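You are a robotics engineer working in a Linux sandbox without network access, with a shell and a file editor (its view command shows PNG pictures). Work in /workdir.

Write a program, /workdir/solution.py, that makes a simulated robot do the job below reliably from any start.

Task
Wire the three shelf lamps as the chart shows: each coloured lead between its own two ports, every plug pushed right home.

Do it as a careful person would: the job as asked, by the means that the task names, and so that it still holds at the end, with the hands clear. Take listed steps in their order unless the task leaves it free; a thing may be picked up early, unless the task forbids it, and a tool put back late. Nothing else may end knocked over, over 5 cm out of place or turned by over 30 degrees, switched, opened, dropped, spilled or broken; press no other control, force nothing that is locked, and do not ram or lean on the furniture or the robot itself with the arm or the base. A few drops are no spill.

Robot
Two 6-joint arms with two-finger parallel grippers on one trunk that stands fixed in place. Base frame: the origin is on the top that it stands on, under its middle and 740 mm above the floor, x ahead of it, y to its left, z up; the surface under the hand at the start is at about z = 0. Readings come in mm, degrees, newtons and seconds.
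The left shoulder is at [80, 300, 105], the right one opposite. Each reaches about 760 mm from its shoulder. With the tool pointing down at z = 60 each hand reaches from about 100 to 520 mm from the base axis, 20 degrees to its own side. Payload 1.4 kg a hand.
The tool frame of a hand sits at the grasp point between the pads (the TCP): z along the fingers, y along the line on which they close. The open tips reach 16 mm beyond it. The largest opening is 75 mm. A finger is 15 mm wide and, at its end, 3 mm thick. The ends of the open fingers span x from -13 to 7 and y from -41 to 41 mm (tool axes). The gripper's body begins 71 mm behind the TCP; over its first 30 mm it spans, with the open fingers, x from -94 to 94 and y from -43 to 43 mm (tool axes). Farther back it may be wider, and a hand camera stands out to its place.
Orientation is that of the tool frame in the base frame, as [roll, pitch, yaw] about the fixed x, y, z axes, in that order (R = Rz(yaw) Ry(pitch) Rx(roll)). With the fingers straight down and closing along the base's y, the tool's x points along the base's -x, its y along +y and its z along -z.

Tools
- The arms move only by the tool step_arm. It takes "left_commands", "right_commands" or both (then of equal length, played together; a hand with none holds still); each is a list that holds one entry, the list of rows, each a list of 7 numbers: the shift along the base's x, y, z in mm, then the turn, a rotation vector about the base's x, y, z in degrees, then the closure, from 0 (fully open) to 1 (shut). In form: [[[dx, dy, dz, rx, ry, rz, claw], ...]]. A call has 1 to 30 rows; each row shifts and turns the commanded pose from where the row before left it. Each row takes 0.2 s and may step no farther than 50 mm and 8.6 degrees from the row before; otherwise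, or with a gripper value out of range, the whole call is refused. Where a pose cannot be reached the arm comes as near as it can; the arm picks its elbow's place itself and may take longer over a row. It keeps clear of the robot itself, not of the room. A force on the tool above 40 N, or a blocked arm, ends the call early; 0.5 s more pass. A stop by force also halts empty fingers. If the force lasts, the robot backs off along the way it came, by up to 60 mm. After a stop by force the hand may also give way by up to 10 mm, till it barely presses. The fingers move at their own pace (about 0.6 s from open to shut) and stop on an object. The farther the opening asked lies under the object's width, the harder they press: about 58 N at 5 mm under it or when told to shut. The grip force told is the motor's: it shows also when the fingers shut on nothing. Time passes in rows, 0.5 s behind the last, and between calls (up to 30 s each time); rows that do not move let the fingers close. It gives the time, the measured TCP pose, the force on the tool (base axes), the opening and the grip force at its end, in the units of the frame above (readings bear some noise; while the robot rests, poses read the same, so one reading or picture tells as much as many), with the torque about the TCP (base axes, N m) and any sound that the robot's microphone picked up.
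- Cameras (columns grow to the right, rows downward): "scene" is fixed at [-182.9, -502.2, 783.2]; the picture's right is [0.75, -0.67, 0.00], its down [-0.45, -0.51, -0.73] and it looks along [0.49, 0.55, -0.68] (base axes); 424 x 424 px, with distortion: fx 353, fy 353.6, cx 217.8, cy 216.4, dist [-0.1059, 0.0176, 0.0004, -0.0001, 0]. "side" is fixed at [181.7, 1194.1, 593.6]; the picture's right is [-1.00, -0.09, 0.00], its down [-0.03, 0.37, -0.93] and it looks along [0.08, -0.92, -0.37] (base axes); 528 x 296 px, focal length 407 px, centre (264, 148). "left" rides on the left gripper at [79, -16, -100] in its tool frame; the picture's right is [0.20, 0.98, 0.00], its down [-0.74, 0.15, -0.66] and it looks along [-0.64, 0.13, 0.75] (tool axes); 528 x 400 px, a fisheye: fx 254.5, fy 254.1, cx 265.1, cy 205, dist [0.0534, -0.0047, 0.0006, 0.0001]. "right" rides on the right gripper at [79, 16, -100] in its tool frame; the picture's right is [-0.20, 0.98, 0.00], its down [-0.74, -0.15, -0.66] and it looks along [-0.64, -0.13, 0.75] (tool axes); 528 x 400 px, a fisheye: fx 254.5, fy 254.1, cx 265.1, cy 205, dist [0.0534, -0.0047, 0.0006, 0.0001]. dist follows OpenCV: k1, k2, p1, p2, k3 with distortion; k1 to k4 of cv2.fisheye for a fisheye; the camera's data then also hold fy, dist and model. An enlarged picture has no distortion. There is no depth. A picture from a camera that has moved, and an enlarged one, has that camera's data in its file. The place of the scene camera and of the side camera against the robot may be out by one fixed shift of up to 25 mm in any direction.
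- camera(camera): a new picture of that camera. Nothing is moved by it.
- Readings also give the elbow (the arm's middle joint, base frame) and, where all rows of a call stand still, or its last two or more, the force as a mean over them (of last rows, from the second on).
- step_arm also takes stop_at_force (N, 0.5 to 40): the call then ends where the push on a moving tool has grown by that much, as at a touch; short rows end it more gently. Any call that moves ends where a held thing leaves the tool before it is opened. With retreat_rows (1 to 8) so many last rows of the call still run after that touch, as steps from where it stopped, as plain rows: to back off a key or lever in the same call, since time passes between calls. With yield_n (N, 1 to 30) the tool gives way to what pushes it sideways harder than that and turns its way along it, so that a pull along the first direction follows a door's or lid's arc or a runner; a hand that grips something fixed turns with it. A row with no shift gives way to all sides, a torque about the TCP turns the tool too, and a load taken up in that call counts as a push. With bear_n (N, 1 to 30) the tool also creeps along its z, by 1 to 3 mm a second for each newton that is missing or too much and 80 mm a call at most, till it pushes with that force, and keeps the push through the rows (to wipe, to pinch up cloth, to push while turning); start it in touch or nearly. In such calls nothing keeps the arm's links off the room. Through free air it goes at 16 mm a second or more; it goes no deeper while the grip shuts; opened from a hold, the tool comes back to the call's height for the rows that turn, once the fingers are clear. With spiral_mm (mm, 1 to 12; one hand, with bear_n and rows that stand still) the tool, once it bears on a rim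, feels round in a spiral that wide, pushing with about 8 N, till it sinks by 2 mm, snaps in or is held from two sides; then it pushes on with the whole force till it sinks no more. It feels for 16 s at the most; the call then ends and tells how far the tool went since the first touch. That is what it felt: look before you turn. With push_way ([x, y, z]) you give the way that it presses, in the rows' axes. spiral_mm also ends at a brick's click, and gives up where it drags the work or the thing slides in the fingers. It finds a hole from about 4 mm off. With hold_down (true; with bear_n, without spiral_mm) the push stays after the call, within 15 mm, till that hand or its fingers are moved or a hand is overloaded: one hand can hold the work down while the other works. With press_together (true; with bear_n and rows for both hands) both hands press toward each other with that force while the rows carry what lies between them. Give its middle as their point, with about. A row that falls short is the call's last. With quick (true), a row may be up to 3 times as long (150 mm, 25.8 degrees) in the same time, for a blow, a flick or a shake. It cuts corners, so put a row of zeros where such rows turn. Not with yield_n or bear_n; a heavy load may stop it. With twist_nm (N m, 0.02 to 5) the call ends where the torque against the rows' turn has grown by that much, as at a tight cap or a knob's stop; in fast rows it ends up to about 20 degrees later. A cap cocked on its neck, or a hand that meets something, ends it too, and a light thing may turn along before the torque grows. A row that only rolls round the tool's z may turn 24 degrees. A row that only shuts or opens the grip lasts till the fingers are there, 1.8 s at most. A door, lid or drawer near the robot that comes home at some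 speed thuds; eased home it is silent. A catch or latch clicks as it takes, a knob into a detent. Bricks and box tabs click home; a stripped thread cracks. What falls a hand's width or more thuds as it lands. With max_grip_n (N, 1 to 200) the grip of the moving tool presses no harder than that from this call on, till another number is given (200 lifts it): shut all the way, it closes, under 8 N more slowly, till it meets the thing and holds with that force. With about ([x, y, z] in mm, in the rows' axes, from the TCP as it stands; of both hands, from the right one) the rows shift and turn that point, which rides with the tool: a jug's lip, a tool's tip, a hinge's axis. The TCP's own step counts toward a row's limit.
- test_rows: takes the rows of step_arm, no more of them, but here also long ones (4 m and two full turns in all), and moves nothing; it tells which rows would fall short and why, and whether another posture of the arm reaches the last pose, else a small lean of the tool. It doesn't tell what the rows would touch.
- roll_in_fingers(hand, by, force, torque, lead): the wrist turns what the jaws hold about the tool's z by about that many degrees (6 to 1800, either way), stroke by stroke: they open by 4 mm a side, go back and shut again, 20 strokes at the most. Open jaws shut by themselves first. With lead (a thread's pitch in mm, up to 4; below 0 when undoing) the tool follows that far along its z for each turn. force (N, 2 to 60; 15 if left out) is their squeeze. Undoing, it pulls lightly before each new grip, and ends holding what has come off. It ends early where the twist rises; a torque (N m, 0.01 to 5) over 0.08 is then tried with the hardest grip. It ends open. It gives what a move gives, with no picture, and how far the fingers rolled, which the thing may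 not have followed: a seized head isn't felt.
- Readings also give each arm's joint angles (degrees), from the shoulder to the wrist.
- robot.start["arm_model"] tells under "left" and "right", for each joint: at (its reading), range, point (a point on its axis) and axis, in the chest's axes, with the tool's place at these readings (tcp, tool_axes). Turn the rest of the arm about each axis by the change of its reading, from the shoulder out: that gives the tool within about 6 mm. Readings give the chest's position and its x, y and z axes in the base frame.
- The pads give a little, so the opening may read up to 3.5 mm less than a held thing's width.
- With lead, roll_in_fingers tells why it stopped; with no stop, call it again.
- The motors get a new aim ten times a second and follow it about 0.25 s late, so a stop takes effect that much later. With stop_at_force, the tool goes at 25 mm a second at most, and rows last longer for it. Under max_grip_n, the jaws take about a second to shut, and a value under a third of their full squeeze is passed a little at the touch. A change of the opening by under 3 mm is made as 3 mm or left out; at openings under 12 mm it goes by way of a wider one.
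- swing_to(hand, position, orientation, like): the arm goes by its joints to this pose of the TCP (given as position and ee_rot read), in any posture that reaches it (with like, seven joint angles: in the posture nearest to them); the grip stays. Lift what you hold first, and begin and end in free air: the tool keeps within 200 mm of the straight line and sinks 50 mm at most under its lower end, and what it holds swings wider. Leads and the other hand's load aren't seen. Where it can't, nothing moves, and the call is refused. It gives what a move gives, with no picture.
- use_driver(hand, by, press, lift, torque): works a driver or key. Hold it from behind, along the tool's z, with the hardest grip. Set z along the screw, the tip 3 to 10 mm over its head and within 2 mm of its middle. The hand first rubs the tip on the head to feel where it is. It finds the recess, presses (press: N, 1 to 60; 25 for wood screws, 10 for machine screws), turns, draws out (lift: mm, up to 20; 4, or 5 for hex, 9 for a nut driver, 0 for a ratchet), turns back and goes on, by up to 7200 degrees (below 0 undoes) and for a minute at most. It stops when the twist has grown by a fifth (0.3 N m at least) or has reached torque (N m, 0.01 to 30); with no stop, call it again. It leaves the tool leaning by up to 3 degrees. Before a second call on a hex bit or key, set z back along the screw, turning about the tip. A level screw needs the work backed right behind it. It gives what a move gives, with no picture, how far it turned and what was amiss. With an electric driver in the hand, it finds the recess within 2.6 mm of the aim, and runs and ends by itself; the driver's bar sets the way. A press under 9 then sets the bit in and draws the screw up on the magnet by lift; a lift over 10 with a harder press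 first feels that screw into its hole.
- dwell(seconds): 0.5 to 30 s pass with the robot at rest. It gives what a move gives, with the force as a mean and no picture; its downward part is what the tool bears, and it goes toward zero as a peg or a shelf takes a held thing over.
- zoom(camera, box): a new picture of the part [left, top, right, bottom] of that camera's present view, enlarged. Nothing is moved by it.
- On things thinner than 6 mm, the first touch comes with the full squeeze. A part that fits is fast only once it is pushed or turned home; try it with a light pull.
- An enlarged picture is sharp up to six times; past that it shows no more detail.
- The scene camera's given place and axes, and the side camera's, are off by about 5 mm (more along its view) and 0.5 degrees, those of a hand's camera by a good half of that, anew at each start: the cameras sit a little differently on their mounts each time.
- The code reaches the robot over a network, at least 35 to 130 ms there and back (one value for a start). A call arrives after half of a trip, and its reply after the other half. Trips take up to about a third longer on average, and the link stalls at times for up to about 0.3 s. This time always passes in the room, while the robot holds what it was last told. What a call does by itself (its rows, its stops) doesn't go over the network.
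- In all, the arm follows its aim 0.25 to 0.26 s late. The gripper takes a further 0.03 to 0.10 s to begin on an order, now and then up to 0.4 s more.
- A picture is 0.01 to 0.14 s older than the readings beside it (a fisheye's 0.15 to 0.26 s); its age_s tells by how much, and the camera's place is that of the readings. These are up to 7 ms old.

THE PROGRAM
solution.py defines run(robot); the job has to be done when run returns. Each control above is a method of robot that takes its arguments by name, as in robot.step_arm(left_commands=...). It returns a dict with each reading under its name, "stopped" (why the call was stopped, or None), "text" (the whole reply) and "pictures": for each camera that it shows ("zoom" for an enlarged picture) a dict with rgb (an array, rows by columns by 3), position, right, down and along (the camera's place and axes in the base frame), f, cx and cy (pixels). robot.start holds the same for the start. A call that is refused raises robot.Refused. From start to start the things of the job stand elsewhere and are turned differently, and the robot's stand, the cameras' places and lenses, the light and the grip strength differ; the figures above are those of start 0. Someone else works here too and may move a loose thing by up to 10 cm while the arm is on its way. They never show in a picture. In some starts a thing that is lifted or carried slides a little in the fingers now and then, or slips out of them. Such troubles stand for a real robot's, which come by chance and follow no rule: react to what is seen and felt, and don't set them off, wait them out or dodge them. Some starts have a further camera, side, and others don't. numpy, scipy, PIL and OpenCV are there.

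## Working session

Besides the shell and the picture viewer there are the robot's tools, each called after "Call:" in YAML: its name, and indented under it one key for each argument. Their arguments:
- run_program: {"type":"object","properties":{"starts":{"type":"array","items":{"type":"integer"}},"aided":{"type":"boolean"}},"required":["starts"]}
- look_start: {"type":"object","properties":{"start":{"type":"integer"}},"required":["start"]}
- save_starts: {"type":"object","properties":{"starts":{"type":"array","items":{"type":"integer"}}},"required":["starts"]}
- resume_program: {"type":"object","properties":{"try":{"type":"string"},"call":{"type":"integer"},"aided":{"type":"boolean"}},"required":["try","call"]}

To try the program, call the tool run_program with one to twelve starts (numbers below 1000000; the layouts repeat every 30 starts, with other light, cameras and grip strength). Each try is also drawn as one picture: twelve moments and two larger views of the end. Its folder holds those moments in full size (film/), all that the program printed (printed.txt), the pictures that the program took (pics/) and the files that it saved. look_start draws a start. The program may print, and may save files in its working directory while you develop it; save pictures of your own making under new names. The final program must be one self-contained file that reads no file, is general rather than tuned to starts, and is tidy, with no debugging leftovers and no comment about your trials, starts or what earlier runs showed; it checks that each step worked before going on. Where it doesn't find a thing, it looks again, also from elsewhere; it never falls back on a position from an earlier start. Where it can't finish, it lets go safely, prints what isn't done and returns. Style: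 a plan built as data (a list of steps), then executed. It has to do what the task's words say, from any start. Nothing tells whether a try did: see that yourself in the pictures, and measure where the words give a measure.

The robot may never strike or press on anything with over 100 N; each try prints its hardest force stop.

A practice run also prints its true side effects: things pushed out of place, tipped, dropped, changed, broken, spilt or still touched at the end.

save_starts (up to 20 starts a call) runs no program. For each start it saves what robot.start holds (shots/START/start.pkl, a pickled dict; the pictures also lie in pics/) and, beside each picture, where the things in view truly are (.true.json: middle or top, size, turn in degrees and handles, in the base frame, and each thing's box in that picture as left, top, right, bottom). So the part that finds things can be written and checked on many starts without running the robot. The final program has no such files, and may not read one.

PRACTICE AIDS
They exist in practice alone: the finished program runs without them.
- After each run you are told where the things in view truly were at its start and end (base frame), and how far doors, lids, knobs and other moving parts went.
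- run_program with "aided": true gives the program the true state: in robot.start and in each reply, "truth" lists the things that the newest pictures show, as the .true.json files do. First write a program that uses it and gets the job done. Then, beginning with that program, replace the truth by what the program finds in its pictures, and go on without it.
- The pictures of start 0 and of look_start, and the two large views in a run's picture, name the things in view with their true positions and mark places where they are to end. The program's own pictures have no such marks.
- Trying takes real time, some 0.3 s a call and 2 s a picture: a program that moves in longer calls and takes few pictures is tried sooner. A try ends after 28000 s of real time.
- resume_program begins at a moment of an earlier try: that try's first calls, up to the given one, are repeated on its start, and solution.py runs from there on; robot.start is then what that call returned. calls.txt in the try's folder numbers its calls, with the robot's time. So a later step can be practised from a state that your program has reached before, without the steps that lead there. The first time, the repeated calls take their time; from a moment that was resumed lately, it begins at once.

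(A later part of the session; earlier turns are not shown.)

Call:
run_program:
  starts: [397739,925259,902521,928677,632297,956079,970735,820505,47729,630316,485850,863661]

```text
start 397739: the program ran to its end; ended at 745 s after 407 calls; force stops 0; side effects: none; picture: runs/045_start397739/film.png
truly, at the start (base frame, mm): red lead middle [216.0, 225.0, 3.0]; red barrel plug middle [338.0, 232.0, 7.0], turned -108.0 degrees; red barrel plug middle [311.0, 147.0, 7.0], turned -108.0 degrees; blue lead middle [205.0, 399.0, 3.0]; blue barrel plug middle [328.0, 395.0, 7.0], turned -113.0 degrees; blue barrel plug middle [292.0, 313.0, 7.0], turned -113.0 degrees; yellow lead middle [267.0, -377.0, 3.0]; yellow barrel plug middle [354.0, -290.0, 7.0], turned -67.0 degrees; yellow barrel plug middle [390.0, -373.0, 7.0], turned -67.0 degrees; black lead middle [274.0, -159.0, 5.0]; black barrel plug middle [395.0, -135.0, 7.0], turned -96.0 degrees; black barrel plug middle [379.0, -221.0, 7.0], turned -101.0 degrees; orange lead middle [228.0, -58.0, 4.0]; orange barrel plug middle [318.0, 35.0, 7.0], turned -63.0 degrees; orange barrel plug middle [340.0, -47.0, 6.0], turned -59.0 degrees; wiring chart middle [631.0, 47.0, 178.0], turned -89.0 degrees
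truly, at the end (base frame, mm): red lead middle [314.0, 311.0, 16.0]; red barrel plug middle [427.0, 360.0, 33.0], turned -90.0 degrees; red barrel plug middle [427.0, 267.0, 34.0], turned -90.0 degrees; blue lead middle [321.0, 123.0, 16.0]; blue barrel plug middle [427.0, 223.0, 34.0], turned -90.0 degrees; blue barrel plug middle [427.0, 25.0, 34.0], turned -90.0 degrees; yellow lead middle [320.0, -106.0, 17.0]; yellow barrel plug middle [427.0, -15.0, 34.0], turned -90.0 degrees; yellow barrel plug middle [427.0, -200.0, 34.0], turned -91.0 degrees; black lead middle [324.0, 20.0, 14.0]; black barrel plug middle [427.0, 125.0, 33.0], turned -89.0 degrees; black barrel plug middle [427.0, -55.0, 34.0], turned -89.0 degrees; orange lead middle [341.0, -173.0, 13.0]; orange barrel plug middle [427.0, -95.0, 34.0], turned -91.0 degrees; orange barrel plug middle [427.0, -315.0, 34.0], turned -91.0 degrees; wiring chart middle [631.0, 47.0, 178.0], turned -89.0 degrees
All ten plugs are in their ports and right home.

start 925259: the program ran to its end; ended at 978 s after 532 calls; force stops 0; side effects: none; picture: runs/045_start925259/film.png
truly, at the start (base frame, mm): red lead middle [216.0, 225.0, 3.0]; red barrel plug middle [338.0, 232.0, 7.0], turned -108.0 degrees; red barrel plug middle [311.0, 147.0, 7.0], turned -108.0 degrees; blue lead middle [205.0, 399.0, 3.0]; blue barrel plug middle [328.0, 395.0, 7.0], turned -113.0 degrees; blue barrel plug middle [292.0, 313.0, 7.0], turned -113.0 degrees; yellow lead middle [267.0, -377.0, 3.0]; yellow barrel plug middle [354.0, -290.0, 7.0], turned -67.0 degrees; yellow barrel plug middle [390.0, -373.0, 7.0], turned -67.0 degrees; black lead middle [274.0, -159.0, 5.0]; black barrel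 plug middle [395.0, -135.0, 7.0], turned -96.0 degrees; black barrel plug middle [379.0, -221.0, 7.0], turned -101.0 degrees; orange lead middle [228.0, -58.0, 4.0]; orange barrel plug middle [318.0, 35.0, 7.0], turned -63.0 degrees; orange barrel plug middle [340.0, -47.0, 6.0], turned -59.0 degrees; wiring chart middle [631.0, 47.0, 178.0], turned -89.0 degrees
truly, at the end (base frame, mm): red lead middle [314.0, 311.0, 16.0]; red barrel plug middle [427.0, 360.0, 34.0], turned -90.0 degrees; red barrel plug middle [427.0, 267.0, 34.0], turned -90.0 degrees; blue lead middle [321.0, 124.0, 16.0]; blue barrel plug middle [427.0, 223.0, 33.0], turned -91.0 degrees; blue barrel plug middle [427.0, 25.0, 34.0], turned -91.0 degrees; yellow lead middle [320.0, -104.0, 16.0]; yellow barrel plug middle [427.0, -15.0, 34.0], turned -90.0 degrees; yellow barrel plug middle [427.0, -200.0, 34.0], turned -90.0 degrees; black lead middle [326.0, 16.0, 15.0]; black barrel plug middle [427.0, 125.0, 34.0], turned -89.0 degrees; black barrel plug middle [427.0, -55.0, 34.0], turned -89.0 degrees; orange lead middle [338.0, -176.0, 13.0]; orange barrel plug middle [427.0, -95.0, 34.0], turned -91.0 degrees; wiring chart middle [631.0, 47.0, 178.0], turned -89.0 degrees
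Could not put the yellow plug into white lamp: the fingers did not shut on the yellow plug alone.
Could not put the yellow plug into white lamp: another cable runs between the fingers and the yellow plug.
All ten plugs are in their ports and right home.

start 902521: the program ran to its end; ended at 933 s after 514 calls; force stops 0; side effects: none; picture: runs/045_start902521/film.png
truly, at the start (base frame, mm): red lead middle [243.0, 54.0, 3.0]; red barrel plug middle [342.0, 126.0, 7.0], turned -75.0 degrees; red barrel plug middle [364.0, 39.0, 7.0], turned -75.0 degrees; blue lead middle [159.0, 139.0, 3.0]; blue barrel plug middle [234.0, 236.0, 7.0], turned -59.0 degrees; blue barrel plug middle [280.0, 159.0, 7.0], turned -59.0 degrees; yellow lead middle [270.0, -404.0, 3.0]; yellow barrel plug middle [382.0, -354.0, 7.0], turned -88.0 degrees; yellow barrel plug middle [386.0, -444.0, 7.0], turned -88.0 degrees; black lead middle [234.0, -129.0, 4.0]; black barrel plug middle [351.0, -92.0, 6.0], turned -94.0 degrees; black barrel plug middle [345.0, -182.0, 6.0], turned -94.0 degrees; orange lead middle [222.0, -61.0, 3.0]; orange barrel plug middle [344.0, -45.0, 7.0], turned -104.0 degrees; orange barrel plug middle [322.0, -132.0, 7.0], turned -104.0 degrees; wiring chart middle [643.0, -82.0, 178.0], turned -86.0 degrees
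truly, at the end (base frame, mm): red lead middle [315.0, 209.0, 16.0]; red barrel plug middle [427.0, 260.0, 34.0], turned -90.0 degrees; red barrel plug middle [427.0, 167.0, 34.0], turned -90.0 degrees; blue lead middle [321.0, 23.0, 16.0]; blue barrel plug middle [427.0, 123.0, 34.0], turned -90.0 degrees; blue barrel plug middle [427.0, -75.0, 34.0], turned -90.0 degrees; yellow lead middle [320.0, -207.0, 16.0]; yellow barrel plug middle [427.0, -115.0, 34.0], turned -90.0 degrees; yellow barrel plug middle [427.0, -300.0, 34.0], turned -91.0 degrees; black lead middle [391.0, -112.0, 23.0]; black barrel plug middle [427.0, 25.0, 34.0], turned 91.0 degrees; black barrel plug middle [427.0, -155.0, 34.0], turned 89.0 degrees; orange lead middle [327.0, -293.0, 16.0]; orange barrel plug middle [427.0, -195.0, 34.0], turned -91.0 degrees; orange barrel plug middle [427.0, -415.0, 34.0], turned -91.0 degrees; wiring chart middle [643.0, -82.0, 178.0], turned -86.0 degrees
Could not put the blue plug into dimmer out: the fingers did not shut on the blue plug alone.
Could not put the blue plug into dimmer out: the fingers missed the cable.
All ten plugs are in their ports and right home.

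start 928677: the program ran to its end; ended at 706 s after 385 calls; force stops 0; side effects: none; picture: runs/045_start928677/film.png
truly, at the start (base frame, mm): red lead middle [255.0, 200.0, 3.0]; red barrel plug middle [361.0, 261.0, 7.0], turned -82.0 degrees; red barrel plug middle [374.0, 172.0, 7.0], turned -82.0 degrees; blue lead middle [274.0, 373.0, 3.0]; blue barrel plug middle [394.0, 395.0, 7.0], turned -101.0 degrees; blue barrel plug middle [377.0, 307.0, 7.0], turned -101.0 degrees; yellow lead middle [248.0, -294.0, 3.0]; yellow barrel plug middle [370.0, -287.0, 7.0], turned -109.0 degrees; yellow barrel plug middle [341.0, -373.0, 7.0], turned -109.0 degrees; black lead middle [157.0, -98.0, 3.0]; black barrel plug middle [273.0, -60.0, 7.0], turned -93.0 degrees; black barrel plug middle [268.0, -150.0, 7.0], turned -93.0 degrees; orange lead middle [264.0, 59.0, 3.0]; orange barrel plug middle [387.0, 56.0, 7.0], turned -113.0 degrees; orange barrel plug middle [351.0, -27.0, 7.0], turned -113.0 degrees; wiring chart middle [638.0, -26.0, 178.0], turned -86.0 degrees
truly, at the end (base frame, mm): red lead middle [319.0, 292.0, 17.0]; red barrel plug middle [427.0, 360.0, 33.0], turned -90.0 degrees; red barrel plug middle [427.0, 267.0, 34.0], turned -90.0 degrees; blue lead middle [327.0, 145.0, 18.0]; blue barrel plug middle [427.0, 223.0, 34.0], turned -90.0 degrees; blue barrel plug middle [427.0, 25.0, 34.0], turned -91.0 degrees; yellow lead middle [324.0, -125.0, 18.0]; yellow barrel plug middle [427.0, -15.0, 34.0], turned -90.0 degrees; yellow barrel plug middle [427.0, -200.0, 33.0], turned -90.0 degrees; black lead middle [319.0, 37.0, 16.0]; black barrel plug middle [427.0, 125.0, 34.0], turned -90.0 degrees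; black barrel plug middle [427.0, -55.0, 34.0], turned -90.0 degrees; orange lead middle [330.0, -187.0, 16.0]; orange barrel plug middle [427.0, -95.0, 34.0], turned -90.0 degrees; orange barrel plug middle [427.0, -315.0, 34.0], turned -91.0 degrees
Could not put the red plug into dimmer in: another cable lies over the red plug.
All ten plugs are in their ports and right home.

start 632297: the program ran to its end; ended at 696 s after 390 calls; force stops 0; side effects: none; picture: runs/045_start632297/film.png
truly, at the start (base frame, mm): red lead middle [229.0, 281.0, 3.0]; red barrel plug middle [342.0, 238.0, 7.0], turned -133.0 degrees; red barrel plug middle [280.0, 166.0, 7.0], turned -134.0 degrees; blue lead middle [205.0, 318.0, 4.0]; blue barrel plug middle [310.0, 385.0, 7.0], turned -72.0 degrees; blue barrel plug middle [323.0, 299.0, 7.0], turned -84.0 degrees; yellow lead middle [242.0, -314.0, 3.0]; yellow barrel plug middle [342.0, -244.0, 7.0], turned -76.0 degrees; yellow barrel plug middle [363.0, -331.0, 7.0], turned -76.0 degrees; black lead middle [264.0, -65.0, 3.0]; black barrel plug middle [387.0, -59.0, 7.0], turned -109.0 degrees; black barrel plug middle [358.0, -145.0, 7.0], turned -109.0 degrees; orange lead middle [278.0, 77.0, 3.0]; orange barrel plug middle [393.0, 117.0, 7.0], turned -92.0 degrees; orange barrel plug middle [390.0, 28.0, 7.0], turned -92.0 degrees; wiring chart middle [641.0, 75.0, 178.0], turned -88.0 degrees
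truly, at the end (base frame, mm): red lead middle [315.0, 356.0, 17.0]; red barrel plug middle [427.0, 410.0, 34.0], turned -89.0 degrees; red barrel plug middle [427.0, 317.0, 34.0], turned -90.0 degrees; blue lead middle [333.0, 189.0, 33.0]; blue barrel plug middle [427.0, 273.0, 34.0], turned -92.0 degrees; blue barrel plug middle [427.0, 75.0, 34.0], turned 90.0 degrees; yellow lead middle [320.0, -55.0, 17.0]; yellow barrel plug middle [427.0, 35.0, 34.0], turned -90.0 degrees; yellow barrel plug middle [427.0, -150.0, 34.0], turned -91.0 degrees; black lead middle [319.0, 84.0, 16.0]; black barrel plug middle [427.0, 175.0, 34.0], turned -90.0 degrees; black barrel plug middle [427.0, -5.0, 34.0], turned -90.0 degrees; orange lead middle [324.0, -152.0, 15.0]; orange barrel plug middle [427.0, -45.0, 34.0], turned -90.0 degrees; orange barrel plug middle [426.0, -265.0, 33.0], turned -91.0 degrees; wiring chart middle [641.0, 75.0, 178.0], turned -88.0 degrees
All ten plugs are in their ports and right home.

start 956079: the program ran to its end; ended at 1208 s after 683 calls; force stops 0; side effects: none; picture: runs/045_start956079/film.png
truly, at the start (base frame, mm): red lead middle [165.0, -2.0, 4.0]; red barrel plug middle [280.0, 40.0, 7.0], turned -91.0 degrees; red barrel plug middle [278.0, -50.0, 7.0], turned -93.0 degrees; blue lead middle [259.0, 104.0, 3.0]; blue barrel plug middle [354.0, 181.0, 7.0], turned -73.0 degrees; blue barrel plug middle [381.0, 95.0, 7.0], turned -73.0 degrees; yellow lead middle [201.0, -392.0, 3.0]; yellow barrel plug middle [323.0, -378.0, 7.0], turned -105.0 degrees; yellow barrel plug middle [300.0, -465.0, 7.0], turned -105.0 degrees; black lead middle [235.0, -97.0, 4.0]; black barrel plug middle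 [361.0, -81.0, 6.0], turned -109.0 degrees; black barrel plug middle [331.0, -166.0, 7.0], turned -110.0 degrees; orange lead middle [258.0, -80.0, 3.0]; orange barrel plug middle [372.0, -35.0, 7.0], turned -90.0 degrees; orange barrel plug middle [372.0, -125.0, 7.0], turned -90.0 degrees; wiring chart middle [645.0, -14.0, 178.0], turned -93.0 degrees
truly, at the end (base frame, mm): red lead middle [316.0, 201.0, 16.0]; red barrel plug middle [427.0, 260.0, 34.0], turned -90.0 degrees; red barrel plug middle [427.0, 166.0, 34.0], turned -88.0 degrees; blue lead middle [321.0, 24.0, 17.0]; blue barrel plug middle [427.0, 123.0, 34.0], turned -90.0 degrees; blue barrel plug middle [427.0, -75.0, 34.0], turned -90.0 degrees; yellow lead middle [320.0, -208.0, 16.0]; yellow barrel plug middle [427.0, -115.0, 34.0], turned -90.0 degrees; yellow barrel plug middle [427.0, -300.0, 34.0], turned -90.0 degrees; black lead middle [343.0, -64.0, 27.0]; black barrel plug middle [427.0, -155.0, 34.0], turned -91.0 degrees; black barrel plug middle [427.0, 24.0, 34.0], turned -88.0 degrees; orange lead middle [326.0, -298.0, 15.0]; orange barrel plug middle [427.0, -195.0, 34.0], turned -90.0 degrees; orange barrel plug middle [426.0, -415.0, 34.0], turned -91.0 degrees
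Could not put the black plug into brass lamp: something holds the hand back from brass lamp.
Could not put the blue plug into dimmer out: the fingers did not shut on the blue plug alone.
Could not put the black plug into brass lamp: the black plug did not go into brass lamp.
All ten plugs are in their ports and right home.

start 970735: the program ran to its end; ended at 701 s after 378 calls; force stops 0; side effects: none; picture: runs/045_start970735/film.png
truly, at the start (base frame, mm): red lead middle [218.0, 63.0, 3.0]; red barrel plug middle [335.0, 100.0, 7.0], turned -94.0 degrees; red barrel plug middle [329.0, 10.0, 7.0], turned -94.0 degrees; blue lead middle [199.0, 268.0, 3.0]; blue barrel plug middle [321.0, 258.0, 7.0], turned -116.0 degrees; blue barrel plug middle [281.0, 177.0, 7.0], turned -116.0 degrees; yellow lead middle [217.0, -311.0, 3.0]; yellow barrel plug middle [314.0, -237.0, 7.0], turned -74.0 degrees; yellow barrel plug middle [338.0, -323.0, 7.0], turned -74.0 degrees; black lead middle [266.0, -165.0, 3.0]; black barrel plug middle [380.0, -120.0, 7.0], turned -90.0 degrees; black barrel plug middle [380.0, -210.0, 7.0], turned -90.0 degrees; orange lead middle [241.0, 19.0, 4.0]; orange barrel plug middle [358.0, 55.0, 7.0], turned -94.0 degrees; orange barrel plug middle [352.0, -35.0, 7.0], turned -94.0 degrees; wiring chart middle [640.0, 8.0, 178.0], turned -92.0 degrees
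truly, at the end (base frame, mm): red lead middle [314.0, 316.0, 17.0]; red barrel plug middle [427.0, 360.0, 34.0], turned -90.0 degrees; red barrel plug middle [427.0, 267.0, 34.0], turned -90.0 degrees; blue lead middle [321.0, 124.0, 15.0]; blue barrel plug middle [427.0, 223.0, 34.0], turned -90.0 degrees; blue barrel plug middle [427.0, 25.0, 33.0], turned -90.0 degrees; yellow lead middle [325.0, -127.0, 18.0]; yellow barrel plug middle [427.0, -15.0, 34.0], turned -90.0 degrees; yellow barrel plug middle [426.0, -200.0, 33.0], turned -90.0 degrees; black lead middle [319.0, 30.0, 16.0]; black barrel plug middle [427.0, 125.0, 34.0], turned -90.0 degrees; black barrel plug middle [427.0, -55.0, 34.0], turned -90.0 degrees; orange lead middle [329.0, -188.0, 14.0]; orange barrel plug middle [427.0, -95.0, 34.0], turned -90.0 degrees; orange barrel plug middle [426.0, -315.0, 34.0], turned -91.0 degrees
All ten plugs are in their ports and right home.

start 820505: the program ran to its end; ended at 655 s after 361 calls; force stops 0; side effects: none; picture: runs/045_start820505/film.png
truly, at the start (base frame, mm): red lead middle [225.0, 195.0, 3.0]; red barrel plug middle [347.0, 208.0, 7.0], turned -106.0 degrees; red barrel plug middle [323.0, 121.0, 7.0], turned -106.0 degrees; blue lead middle [253.0, 351.0, 3.0]; blue barrel plug middle [354.0, 419.0, 7.0], turned -78.0 degrees; blue barrel plug middle [373.0, 331.0, 7.0], turned -78.0 degrees; yellow lead middle [196.0, -237.0, 5.0]; yellow barrel plug middle [313.0, -266.0, 7.0], turned -126.0 degrees; yellow barrel plug middle [264.0, -341.0, 6.0], turned -125.0 degrees; black lead middle [214.0, -181.0, 3.0]; black barrel plug middle [315.0, -114.0, 7.0], turned -77.0 degrees; black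 barrel plug middle [336.0, -202.0, 7.0], turned -79.0 degrees; orange lead middle [242.0, -49.0, 3.0]; orange barrel plug middle [339.0, 26.0, 7.0], turned -74.0 degrees; orange barrel plug middle [364.0, -61.0, 7.0], turned -74.0 degrees; wiring chart middle [632.0, -1.0, 178.0], turned -92.0 degrees
truly, at the end (base frame, mm): red lead middle [319.0, 291.0, 17.0]; red barrel plug middle [427.0, 360.0, 34.0], turned -90.0 degrees; red barrel plug middle [427.0, 267.0, 34.0], turned -90.0 degrees; blue lead middle [327.0, 145.0, 17.0]; blue barrel plug middle [427.0, 223.0, 34.0], turned -90.0 degrees; blue barrel plug middle [427.0, 25.0, 34.0], turned -91.0 degrees; yellow lead middle [320.0, -106.0, 16.0]; yellow barrel plug middle [427.0, -15.0, 34.0], turned -90.0 degrees; yellow barrel plug middle [427.0, -200.0, 34.0], turned -91.0 degrees; black lead middle [322.0, 23.0, 15.0]; black barrel plug middle [427.0, 125.0, 34.0], turned -90.0 degrees; black barrel plug middle [427.0, -55.0, 33.0], turned -89.0 degrees; orange lead middle [343.0, -172.0, 20.0]; orange barrel plug middle [427.0, -95.0, 34.0], turned -91.0 degrees; orange barrel plug middle [427.0, -315.0, 34.0], turned -91.0 degrees
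All ten plugs are in their ports and right home.

start 47729: the program ran to its end; ended at 845 s after 447 calls; force stops 0; side effects: none; picture: runs/045_start47729/film.png
truly, at the start (base frame, mm): red lead middle [216.0, 225.0, 3.0]; red barrel plug middle [338.0, 232.0, 7.0], turned -108.0 degrees; red barrel plug middle [311.0, 147.0, 7.0], turned -108.0 degrees; blue lead middle [205.0, 399.0, 3.0]; blue barrel plug middle [328.0, 395.0, 7.0], turned -113.0 degrees; blue barrel plug middle [292.0, 313.0, 7.0], turned -113.0 degrees; yellow lead middle [267.0, -377.0, 3.0]; yellow barrel plug middle [354.0, -290.0, 7.0], turned -67.0 degrees; yellow barrel plug middle [390.0, -373.0, 7.0], turned -67.0 degrees; black lead middle [274.0, -159.0, 5.0]; black barrel plug middle [395.0, -135.0, 7.0], turned -96.0 degrees; black barrel plug middle [379.0, -221.0, 7.0], turned -101.0 degrees; orange lead middle [228.0, -58.0, 4.0]; orange barrel plug middle [318.0, 35.0, 7.0], turned -63.0 degrees; orange barrel plug middle [340.0, -47.0, 6.0], turned -59.0 degrees; wiring chart middle [631.0, 47.0, 178.0], turned -89.0 degrees
truly, at the end (base frame, mm): red lead middle [314.0, 312.0, 16.0]; red barrel plug middle [427.0, 360.0, 34.0], turned -90.0 degrees; red barrel plug middle [427.0, 267.0, 34.0], turned -90.0 degrees; blue lead middle [321.0, 124.0, 16.0]; blue barrel plug middle [427.0, 223.0, 33.0], turned -91.0 degrees; blue barrel plug middle [427.0, 25.0, 35.0], turned -90.0 degrees; yellow lead middle [320.0, -106.0, 16.0]; yellow barrel plug middle [427.0, -15.0, 34.0], turned -90.0 degrees; yellow barrel plug middle [427.0, -200.0, 33.0], turned -90.0 degrees; black lead middle [325.0, 18.0, 15.0]; black barrel plug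 middle [427.0, 125.0, 34.0], turned -90.0 degrees; black barrel plug middle [427.0, -55.0, 34.0], turned -89.0 degrees; orange lead middle [342.0, -172.0, 13.0]; orange barrel plug middle [427.0, -95.0, 34.0], turned -90.0 degrees; orange barrel plug middle [427.0, -315.0, 34.0], turned -91.0 degrees; wiring chart middle [631.0, 47.0, 178.0], turned -89.0 degrees
Could not put the yellow plug into white lamp: no yellow plug could be taken.
Could not put the yellow plug into white lamp: no yellow plug could be taken.
Could not put the yellow plug into white lamp: the plug is stuck in splitter 1.
All ten plugs are in their ports and right home.

start 630316: the program ran to its end; ended at 706 s after 383 calls; force stops 0; side effects: none; picture: runs/045_start630316/film.png
truly, at the start (base frame, mm): red lead middle [228.0, 133.0, 3.0]; red barrel plug middle [339.0, 185.0, 7.0], turned -87.0 degrees; red barrel plug middle [344.0, 95.0, 7.0], turned -87.0 degrees; blue lead middle [205.0, 275.0, 3.0]; blue barrel plug middle [310.0, 338.0, 7.0], turned -81.0 degrees; blue barrel plug middle [325.0, 249.0, 7.0], turned -81.0 degrees; yellow lead middle [239.0, -155.0, 3.0]; yellow barrel plug middle [361.0, -148.0, 7.0], turned -108.0 degrees; yellow barrel plug middle [333.0, -234.0, 7.0], turned -108.0 degrees; black lead middle [174.0, -97.0, 4.0]; black barrel plug middle [286.0, -49.0, 7.0], turned -88.0 degrees; black barrel plug middle [289.0, -138.0, 6.0], turned -88.0 degrees; orange lead middle [245.0, 12.0, 3.0]; orange barrel plug middle [359.0, 45.0, 7.0], turned -91.0 degrees; orange barrel plug middle [357.0, -44.0, 7.0], turned -91.0 degrees; wiring chart middle [641.0, -94.0, 178.0], turned -89.0 degrees
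truly, at the end (base frame, mm): red lead middle [314.0, 312.0, 16.0]; red barrel plug middle [427.0, 360.0, 34.0], turned -91.0 degrees; red barrel plug middle [427.0, 267.0, 34.0], turned -91.0 degrees; blue lead middle [321.0, 127.0, 16.0]; blue barrel plug middle [427.0, 223.0, 34.0], turned -90.0 degrees; blue barrel plug middle [427.0, 25.0, 34.0], turned -90.0 degrees; yellow lead middle [325.0, -127.0, 18.0]; yellow barrel plug middle [427.0, -15.0, 34.0], turned -90.0 degrees; yellow barrel plug middle [427.0, -200.0, 34.0], turned -90.0 degrees; black lead middle [319.0, 37.0, 17.0]; black barrel plug middle [427.0, 125.0, 34.0], turned -90.0 degrees; black barrel plug middle [427.0, -55.0, 34.0], turned -90.0 degrees; orange lead middle [332.0, -181.0, 21.0]; orange barrel plug middle [427.0, -95.0, 34.0], turned -90.0 degrees; wiring chart middle [641.0, -94.0, 178.0], turned -89.0 degrees
All ten plugs are in their ports and right home.

start 485850: the program ran to its end; ended at 1200 s after 622 calls; force stops 0; side effects: none; picture: runs/045_start485850/film.png
truly, at the start (base frame, mm): red lead middle [256.0, 151.0, 3.0]; red barrel plug middle [349.0, 230.0, 7.0], turned -71.0 degrees; red barrel plug middle [378.0, 145.0, 7.0], turned -71.0 degrees; blue lead middle [191.0, 348.0, 3.0]; blue barrel plug middle [313.0, 355.0, 7.0], turned -109.0 degrees; blue barrel plug middle [284.0, 269.0, 7.0], turned -109.0 degrees; yellow lead middle [240.0, -303.0, 3.0]; yellow barrel plug middle [362.0, -291.0, 7.0], turned -106.0 degrees; yellow barrel plug middle [337.0, -378.0, 7.0], turned -106.0 degrees; black lead middle [187.0, 9.0, 4.0]; black barrel plug middle [309.0, -5.0, 7.0], turned -116.0 degrees; black barrel plug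 middle [267.0, -83.0, 7.0], turned -118.0 degrees; orange lead middle [273.0, -13.0, 3.0]; orange barrel plug middle [389.0, 28.0, 7.0], turned -93.0 degrees; orange barrel plug middle [385.0, -62.0, 7.0], turned -93.0 degrees; wiring chart middle [633.0, -34.0, 178.0], turned -92.0 degrees
truly, at the end (base frame, mm): red lead middle [394.0, 241.0, 21.0]; red barrel plug middle [427.0, 359.0, 34.0], turned -87.0 degrees; red barrel plug middle [426.0, 267.0, 34.0], turned -90.0 degrees; blue lead middle [321.0, 128.0, 19.0]; blue barrel plug middle [427.0, 223.0, 34.0], turned -90.0 degrees; blue barrel plug middle [427.0, 25.0, 34.0], turned -90.0 degrees; yellow lead middle [325.0, -125.0, 18.0]; yellow barrel plug middle [427.0, -15.0, 34.0], turned -90.0 degrees; yellow barrel plug middle [427.0, -200.0, 34.0], turned -90.0 degrees; black lead middle [330.0, 21.0, 23.0]; black barrel plug middle [427.0, -55.0, 34.0], turned 89.0 degrees; black barrel plug middle [426.0, 125.0, 33.0], turned -89.0 degrees; orange lead middle [330.0, -187.0, 16.0]; orange barrel plug middle [427.0, -95.0, 34.0], turned -90.0 degrees; wiring chart middle [633.0, -34.0, 178.0], turned -92.0 degrees
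Could not put the blue plug into dimmer out: the fingers did not get down to the lead.
Could not check dimmer in: the red plug has come out of dimmer in.
All ten plugs are in their ports and right home.

start 863661: the program ran to its end; ended at 709 s after 420 calls; force stops 0; side effects: none; picture: runs/045_start863661/film.png
truly, at the start (base frame, mm): red lead middle [245.0, 189.0, 4.0]; red barrel plug middle [329.0, 270.0, 6.0], turned -67.0 degrees; red barrel plug middle [371.0, 193.0, 7.0], turned -72.0 degrees; blue lead middle [223.0, 255.0, 3.0]; blue barrel plug middle [326.0, 321.0, 7.0], turned -79.0 degrees; blue barrel plug middle [343.0, 233.0, 7.0], turned -80.0 degrees; yellow lead middle [202.0, -225.0, 3.0]; yellow barrel plug middle [314.0, -174.0, 7.0], turned -87.0 degrees; yellow barrel plug middle [318.0, -264.0, 7.0], turned -87.0 degrees; black lead middle [206.0, -54.0, 3.0]; black barrel plug middle [327.0, -32.0, 7.0], turned -101.0 degrees; black barrel plug middle [309.0, -121.0, 7.0], turned -101.0 degrees; orange lead middle [234.0, 179.0, 6.0]; orange barrel plug middle [366.0, 119.0, 6.0], turned -122.0 degrees; orange barrel plug middle [250.0, 73.0, 7.0], turned -139.0 degrees; wiring chart middle [638.0, 73.0, 178.0], turned -91.0 degrees
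truly, at the end (base frame, mm): red lead middle [329.0, 324.0, 17.0]; red barrel plug middle [427.0, 410.0, 34.0], turned -90.0 degrees; red barrel plug middle [427.0, 317.0, 34.0], turned -89.0 degrees; blue lead middle [321.0, 176.0, 16.0]; blue barrel plug middle [427.0, 273.0, 34.0], turned -90.0 degrees; blue barrel plug middle [427.0, 75.0, 34.0], turned -90.0 degrees; yellow lead middle [320.0, -58.0, 16.0]; yellow barrel plug middle [427.0, 35.0, 34.0], turned -90.0 degrees; yellow barrel plug middle [427.0, -150.0, 34.0], turned -90.0 degrees; black lead middle [319.0, 84.0, 15.0]; black barrel plug middle [427.0, 175.0, 34.0], turned -90.0 degrees; black barrel plug middle [427.0, -5.0, 34.0], turned -90.0 degrees; orange lead middle [326.0, -144.0, 18.0]; orange barrel plug middle [427.0, -45.0, 34.0], turned -90.0 degrees; orange barrel plug middle [427.0, -265.0, 34.0], turned -90.0 degrees; wiring chart middle [638.0, 73.0, 178.0], turned -91.0 degrees
Could not put the yellow plug into splitter 1: the fingers did not get down to the lead.
All ten plugs are in their ports and right home.
```

View /workdir/runs/045_start485850/film.png

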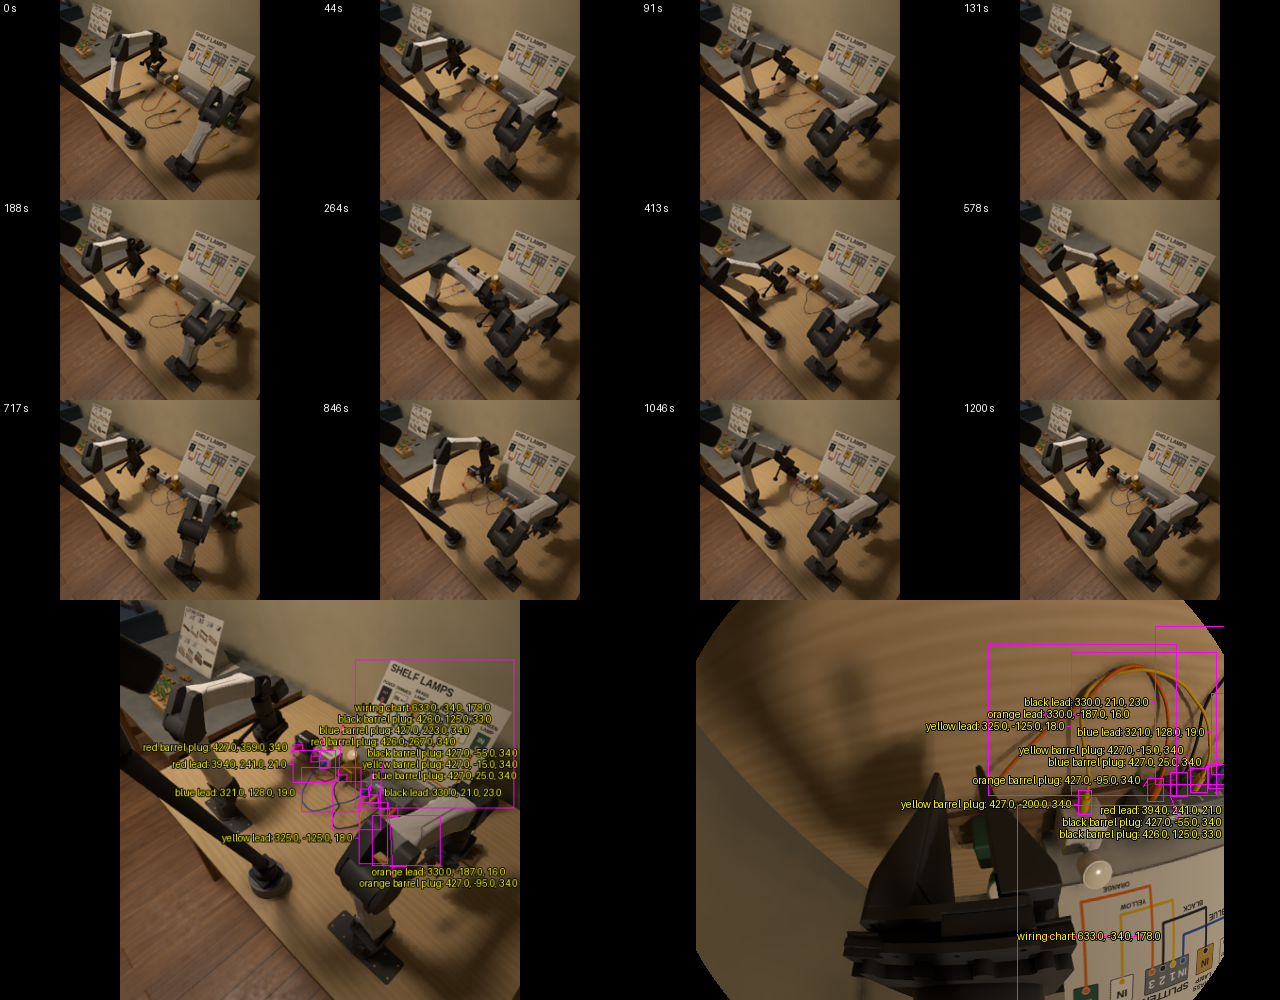

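```bash
cd /workdir; cat dev/cs.py; for s in 925259 630316 485850; do ls runs/045_start$s/pics | grep png | tail -8 | tr '\n' ' '; echo; done
```

```text
import glob, cv2, numpy as np, sys, json
run, a, b, kind, cols, size = sys.argv[1], int(sys.argv[2]), int(sys.argv[3]), sys.argv[4], int(sys.argv[5]), int(sys.argv[6])
fs=[f for f in glob.glob(f'runs/{run}/pics/*.png') if any(k in f.split('/')[-1] for k in kind.split(','))]
num=lambda f:int(f.split('/')[-1].split('_')[0])
fs=sorted([f for f in fs if a<=num(f)<=b],key=num)
ims=[]
for f in fs:
    im=cv2.imread(f); im=cv2.resize(im,(size,size if 'zoom' in kind else size*400//528),interpolation=cv2.INTER_AREA); im=(255*(im/255)**.7).astype(np.uint8)
    cv2.putText(im,str(num(f)),(3,14),0,.5,(255,255,255),1); ims.append(im)
while len(ims)%cols: ims.append(0*ims[0])
cv2.imwrite('dev/v.png',np.vstack([np.hstack(ims[i:i+cols]) for i in range(0,len(ims),cols)]))
print(len(fs))
575_left.png 576_zoom.png 578_left.png 579_zoom.png 581_left.png 582_zoom.png 586_left.png 587_zoom.png 
417_left.png 418_zoom.png 421_left.png 422_zoom.png 425_left.png 426_zoom.png 430_left.png 431_zoom.png 
667_right.png 668_zoom.png 671_right.png 672_zoom.png 675_left.png 676_zoom.png 679_left.png 680_zoom.png 
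```

```bash
cd /workdir; python - <<'E'
import glob, cv2, numpy as np, json
rows=[]
for s in (925259,630316,485850):
    fs=sorted(glob.glob(f'runs/045_start{s}/pics/*_zoom.png'), key=lambda f:int(f.split('/')[-1].split('_')[0]))[-14:]
    ims=[]
    for f in fs:
        im=cv2.resize(cv2.imread(f),(200,200),interpolation=cv2.INTER_AREA); im=(255*(im/255)**.7).astype(np.uint8)
        cv2.putText(im,f.split('/')[-1].split('_')[0],(3,14),0,.5,(255,255,255),1); ims.append(im)
    rows+= [np.hstack(ims[:7]),np.hstack(ims[7:])]
cv2.imwrite('dev/v.png',np.vstack(rows))
E
```

```text
(no output)
```

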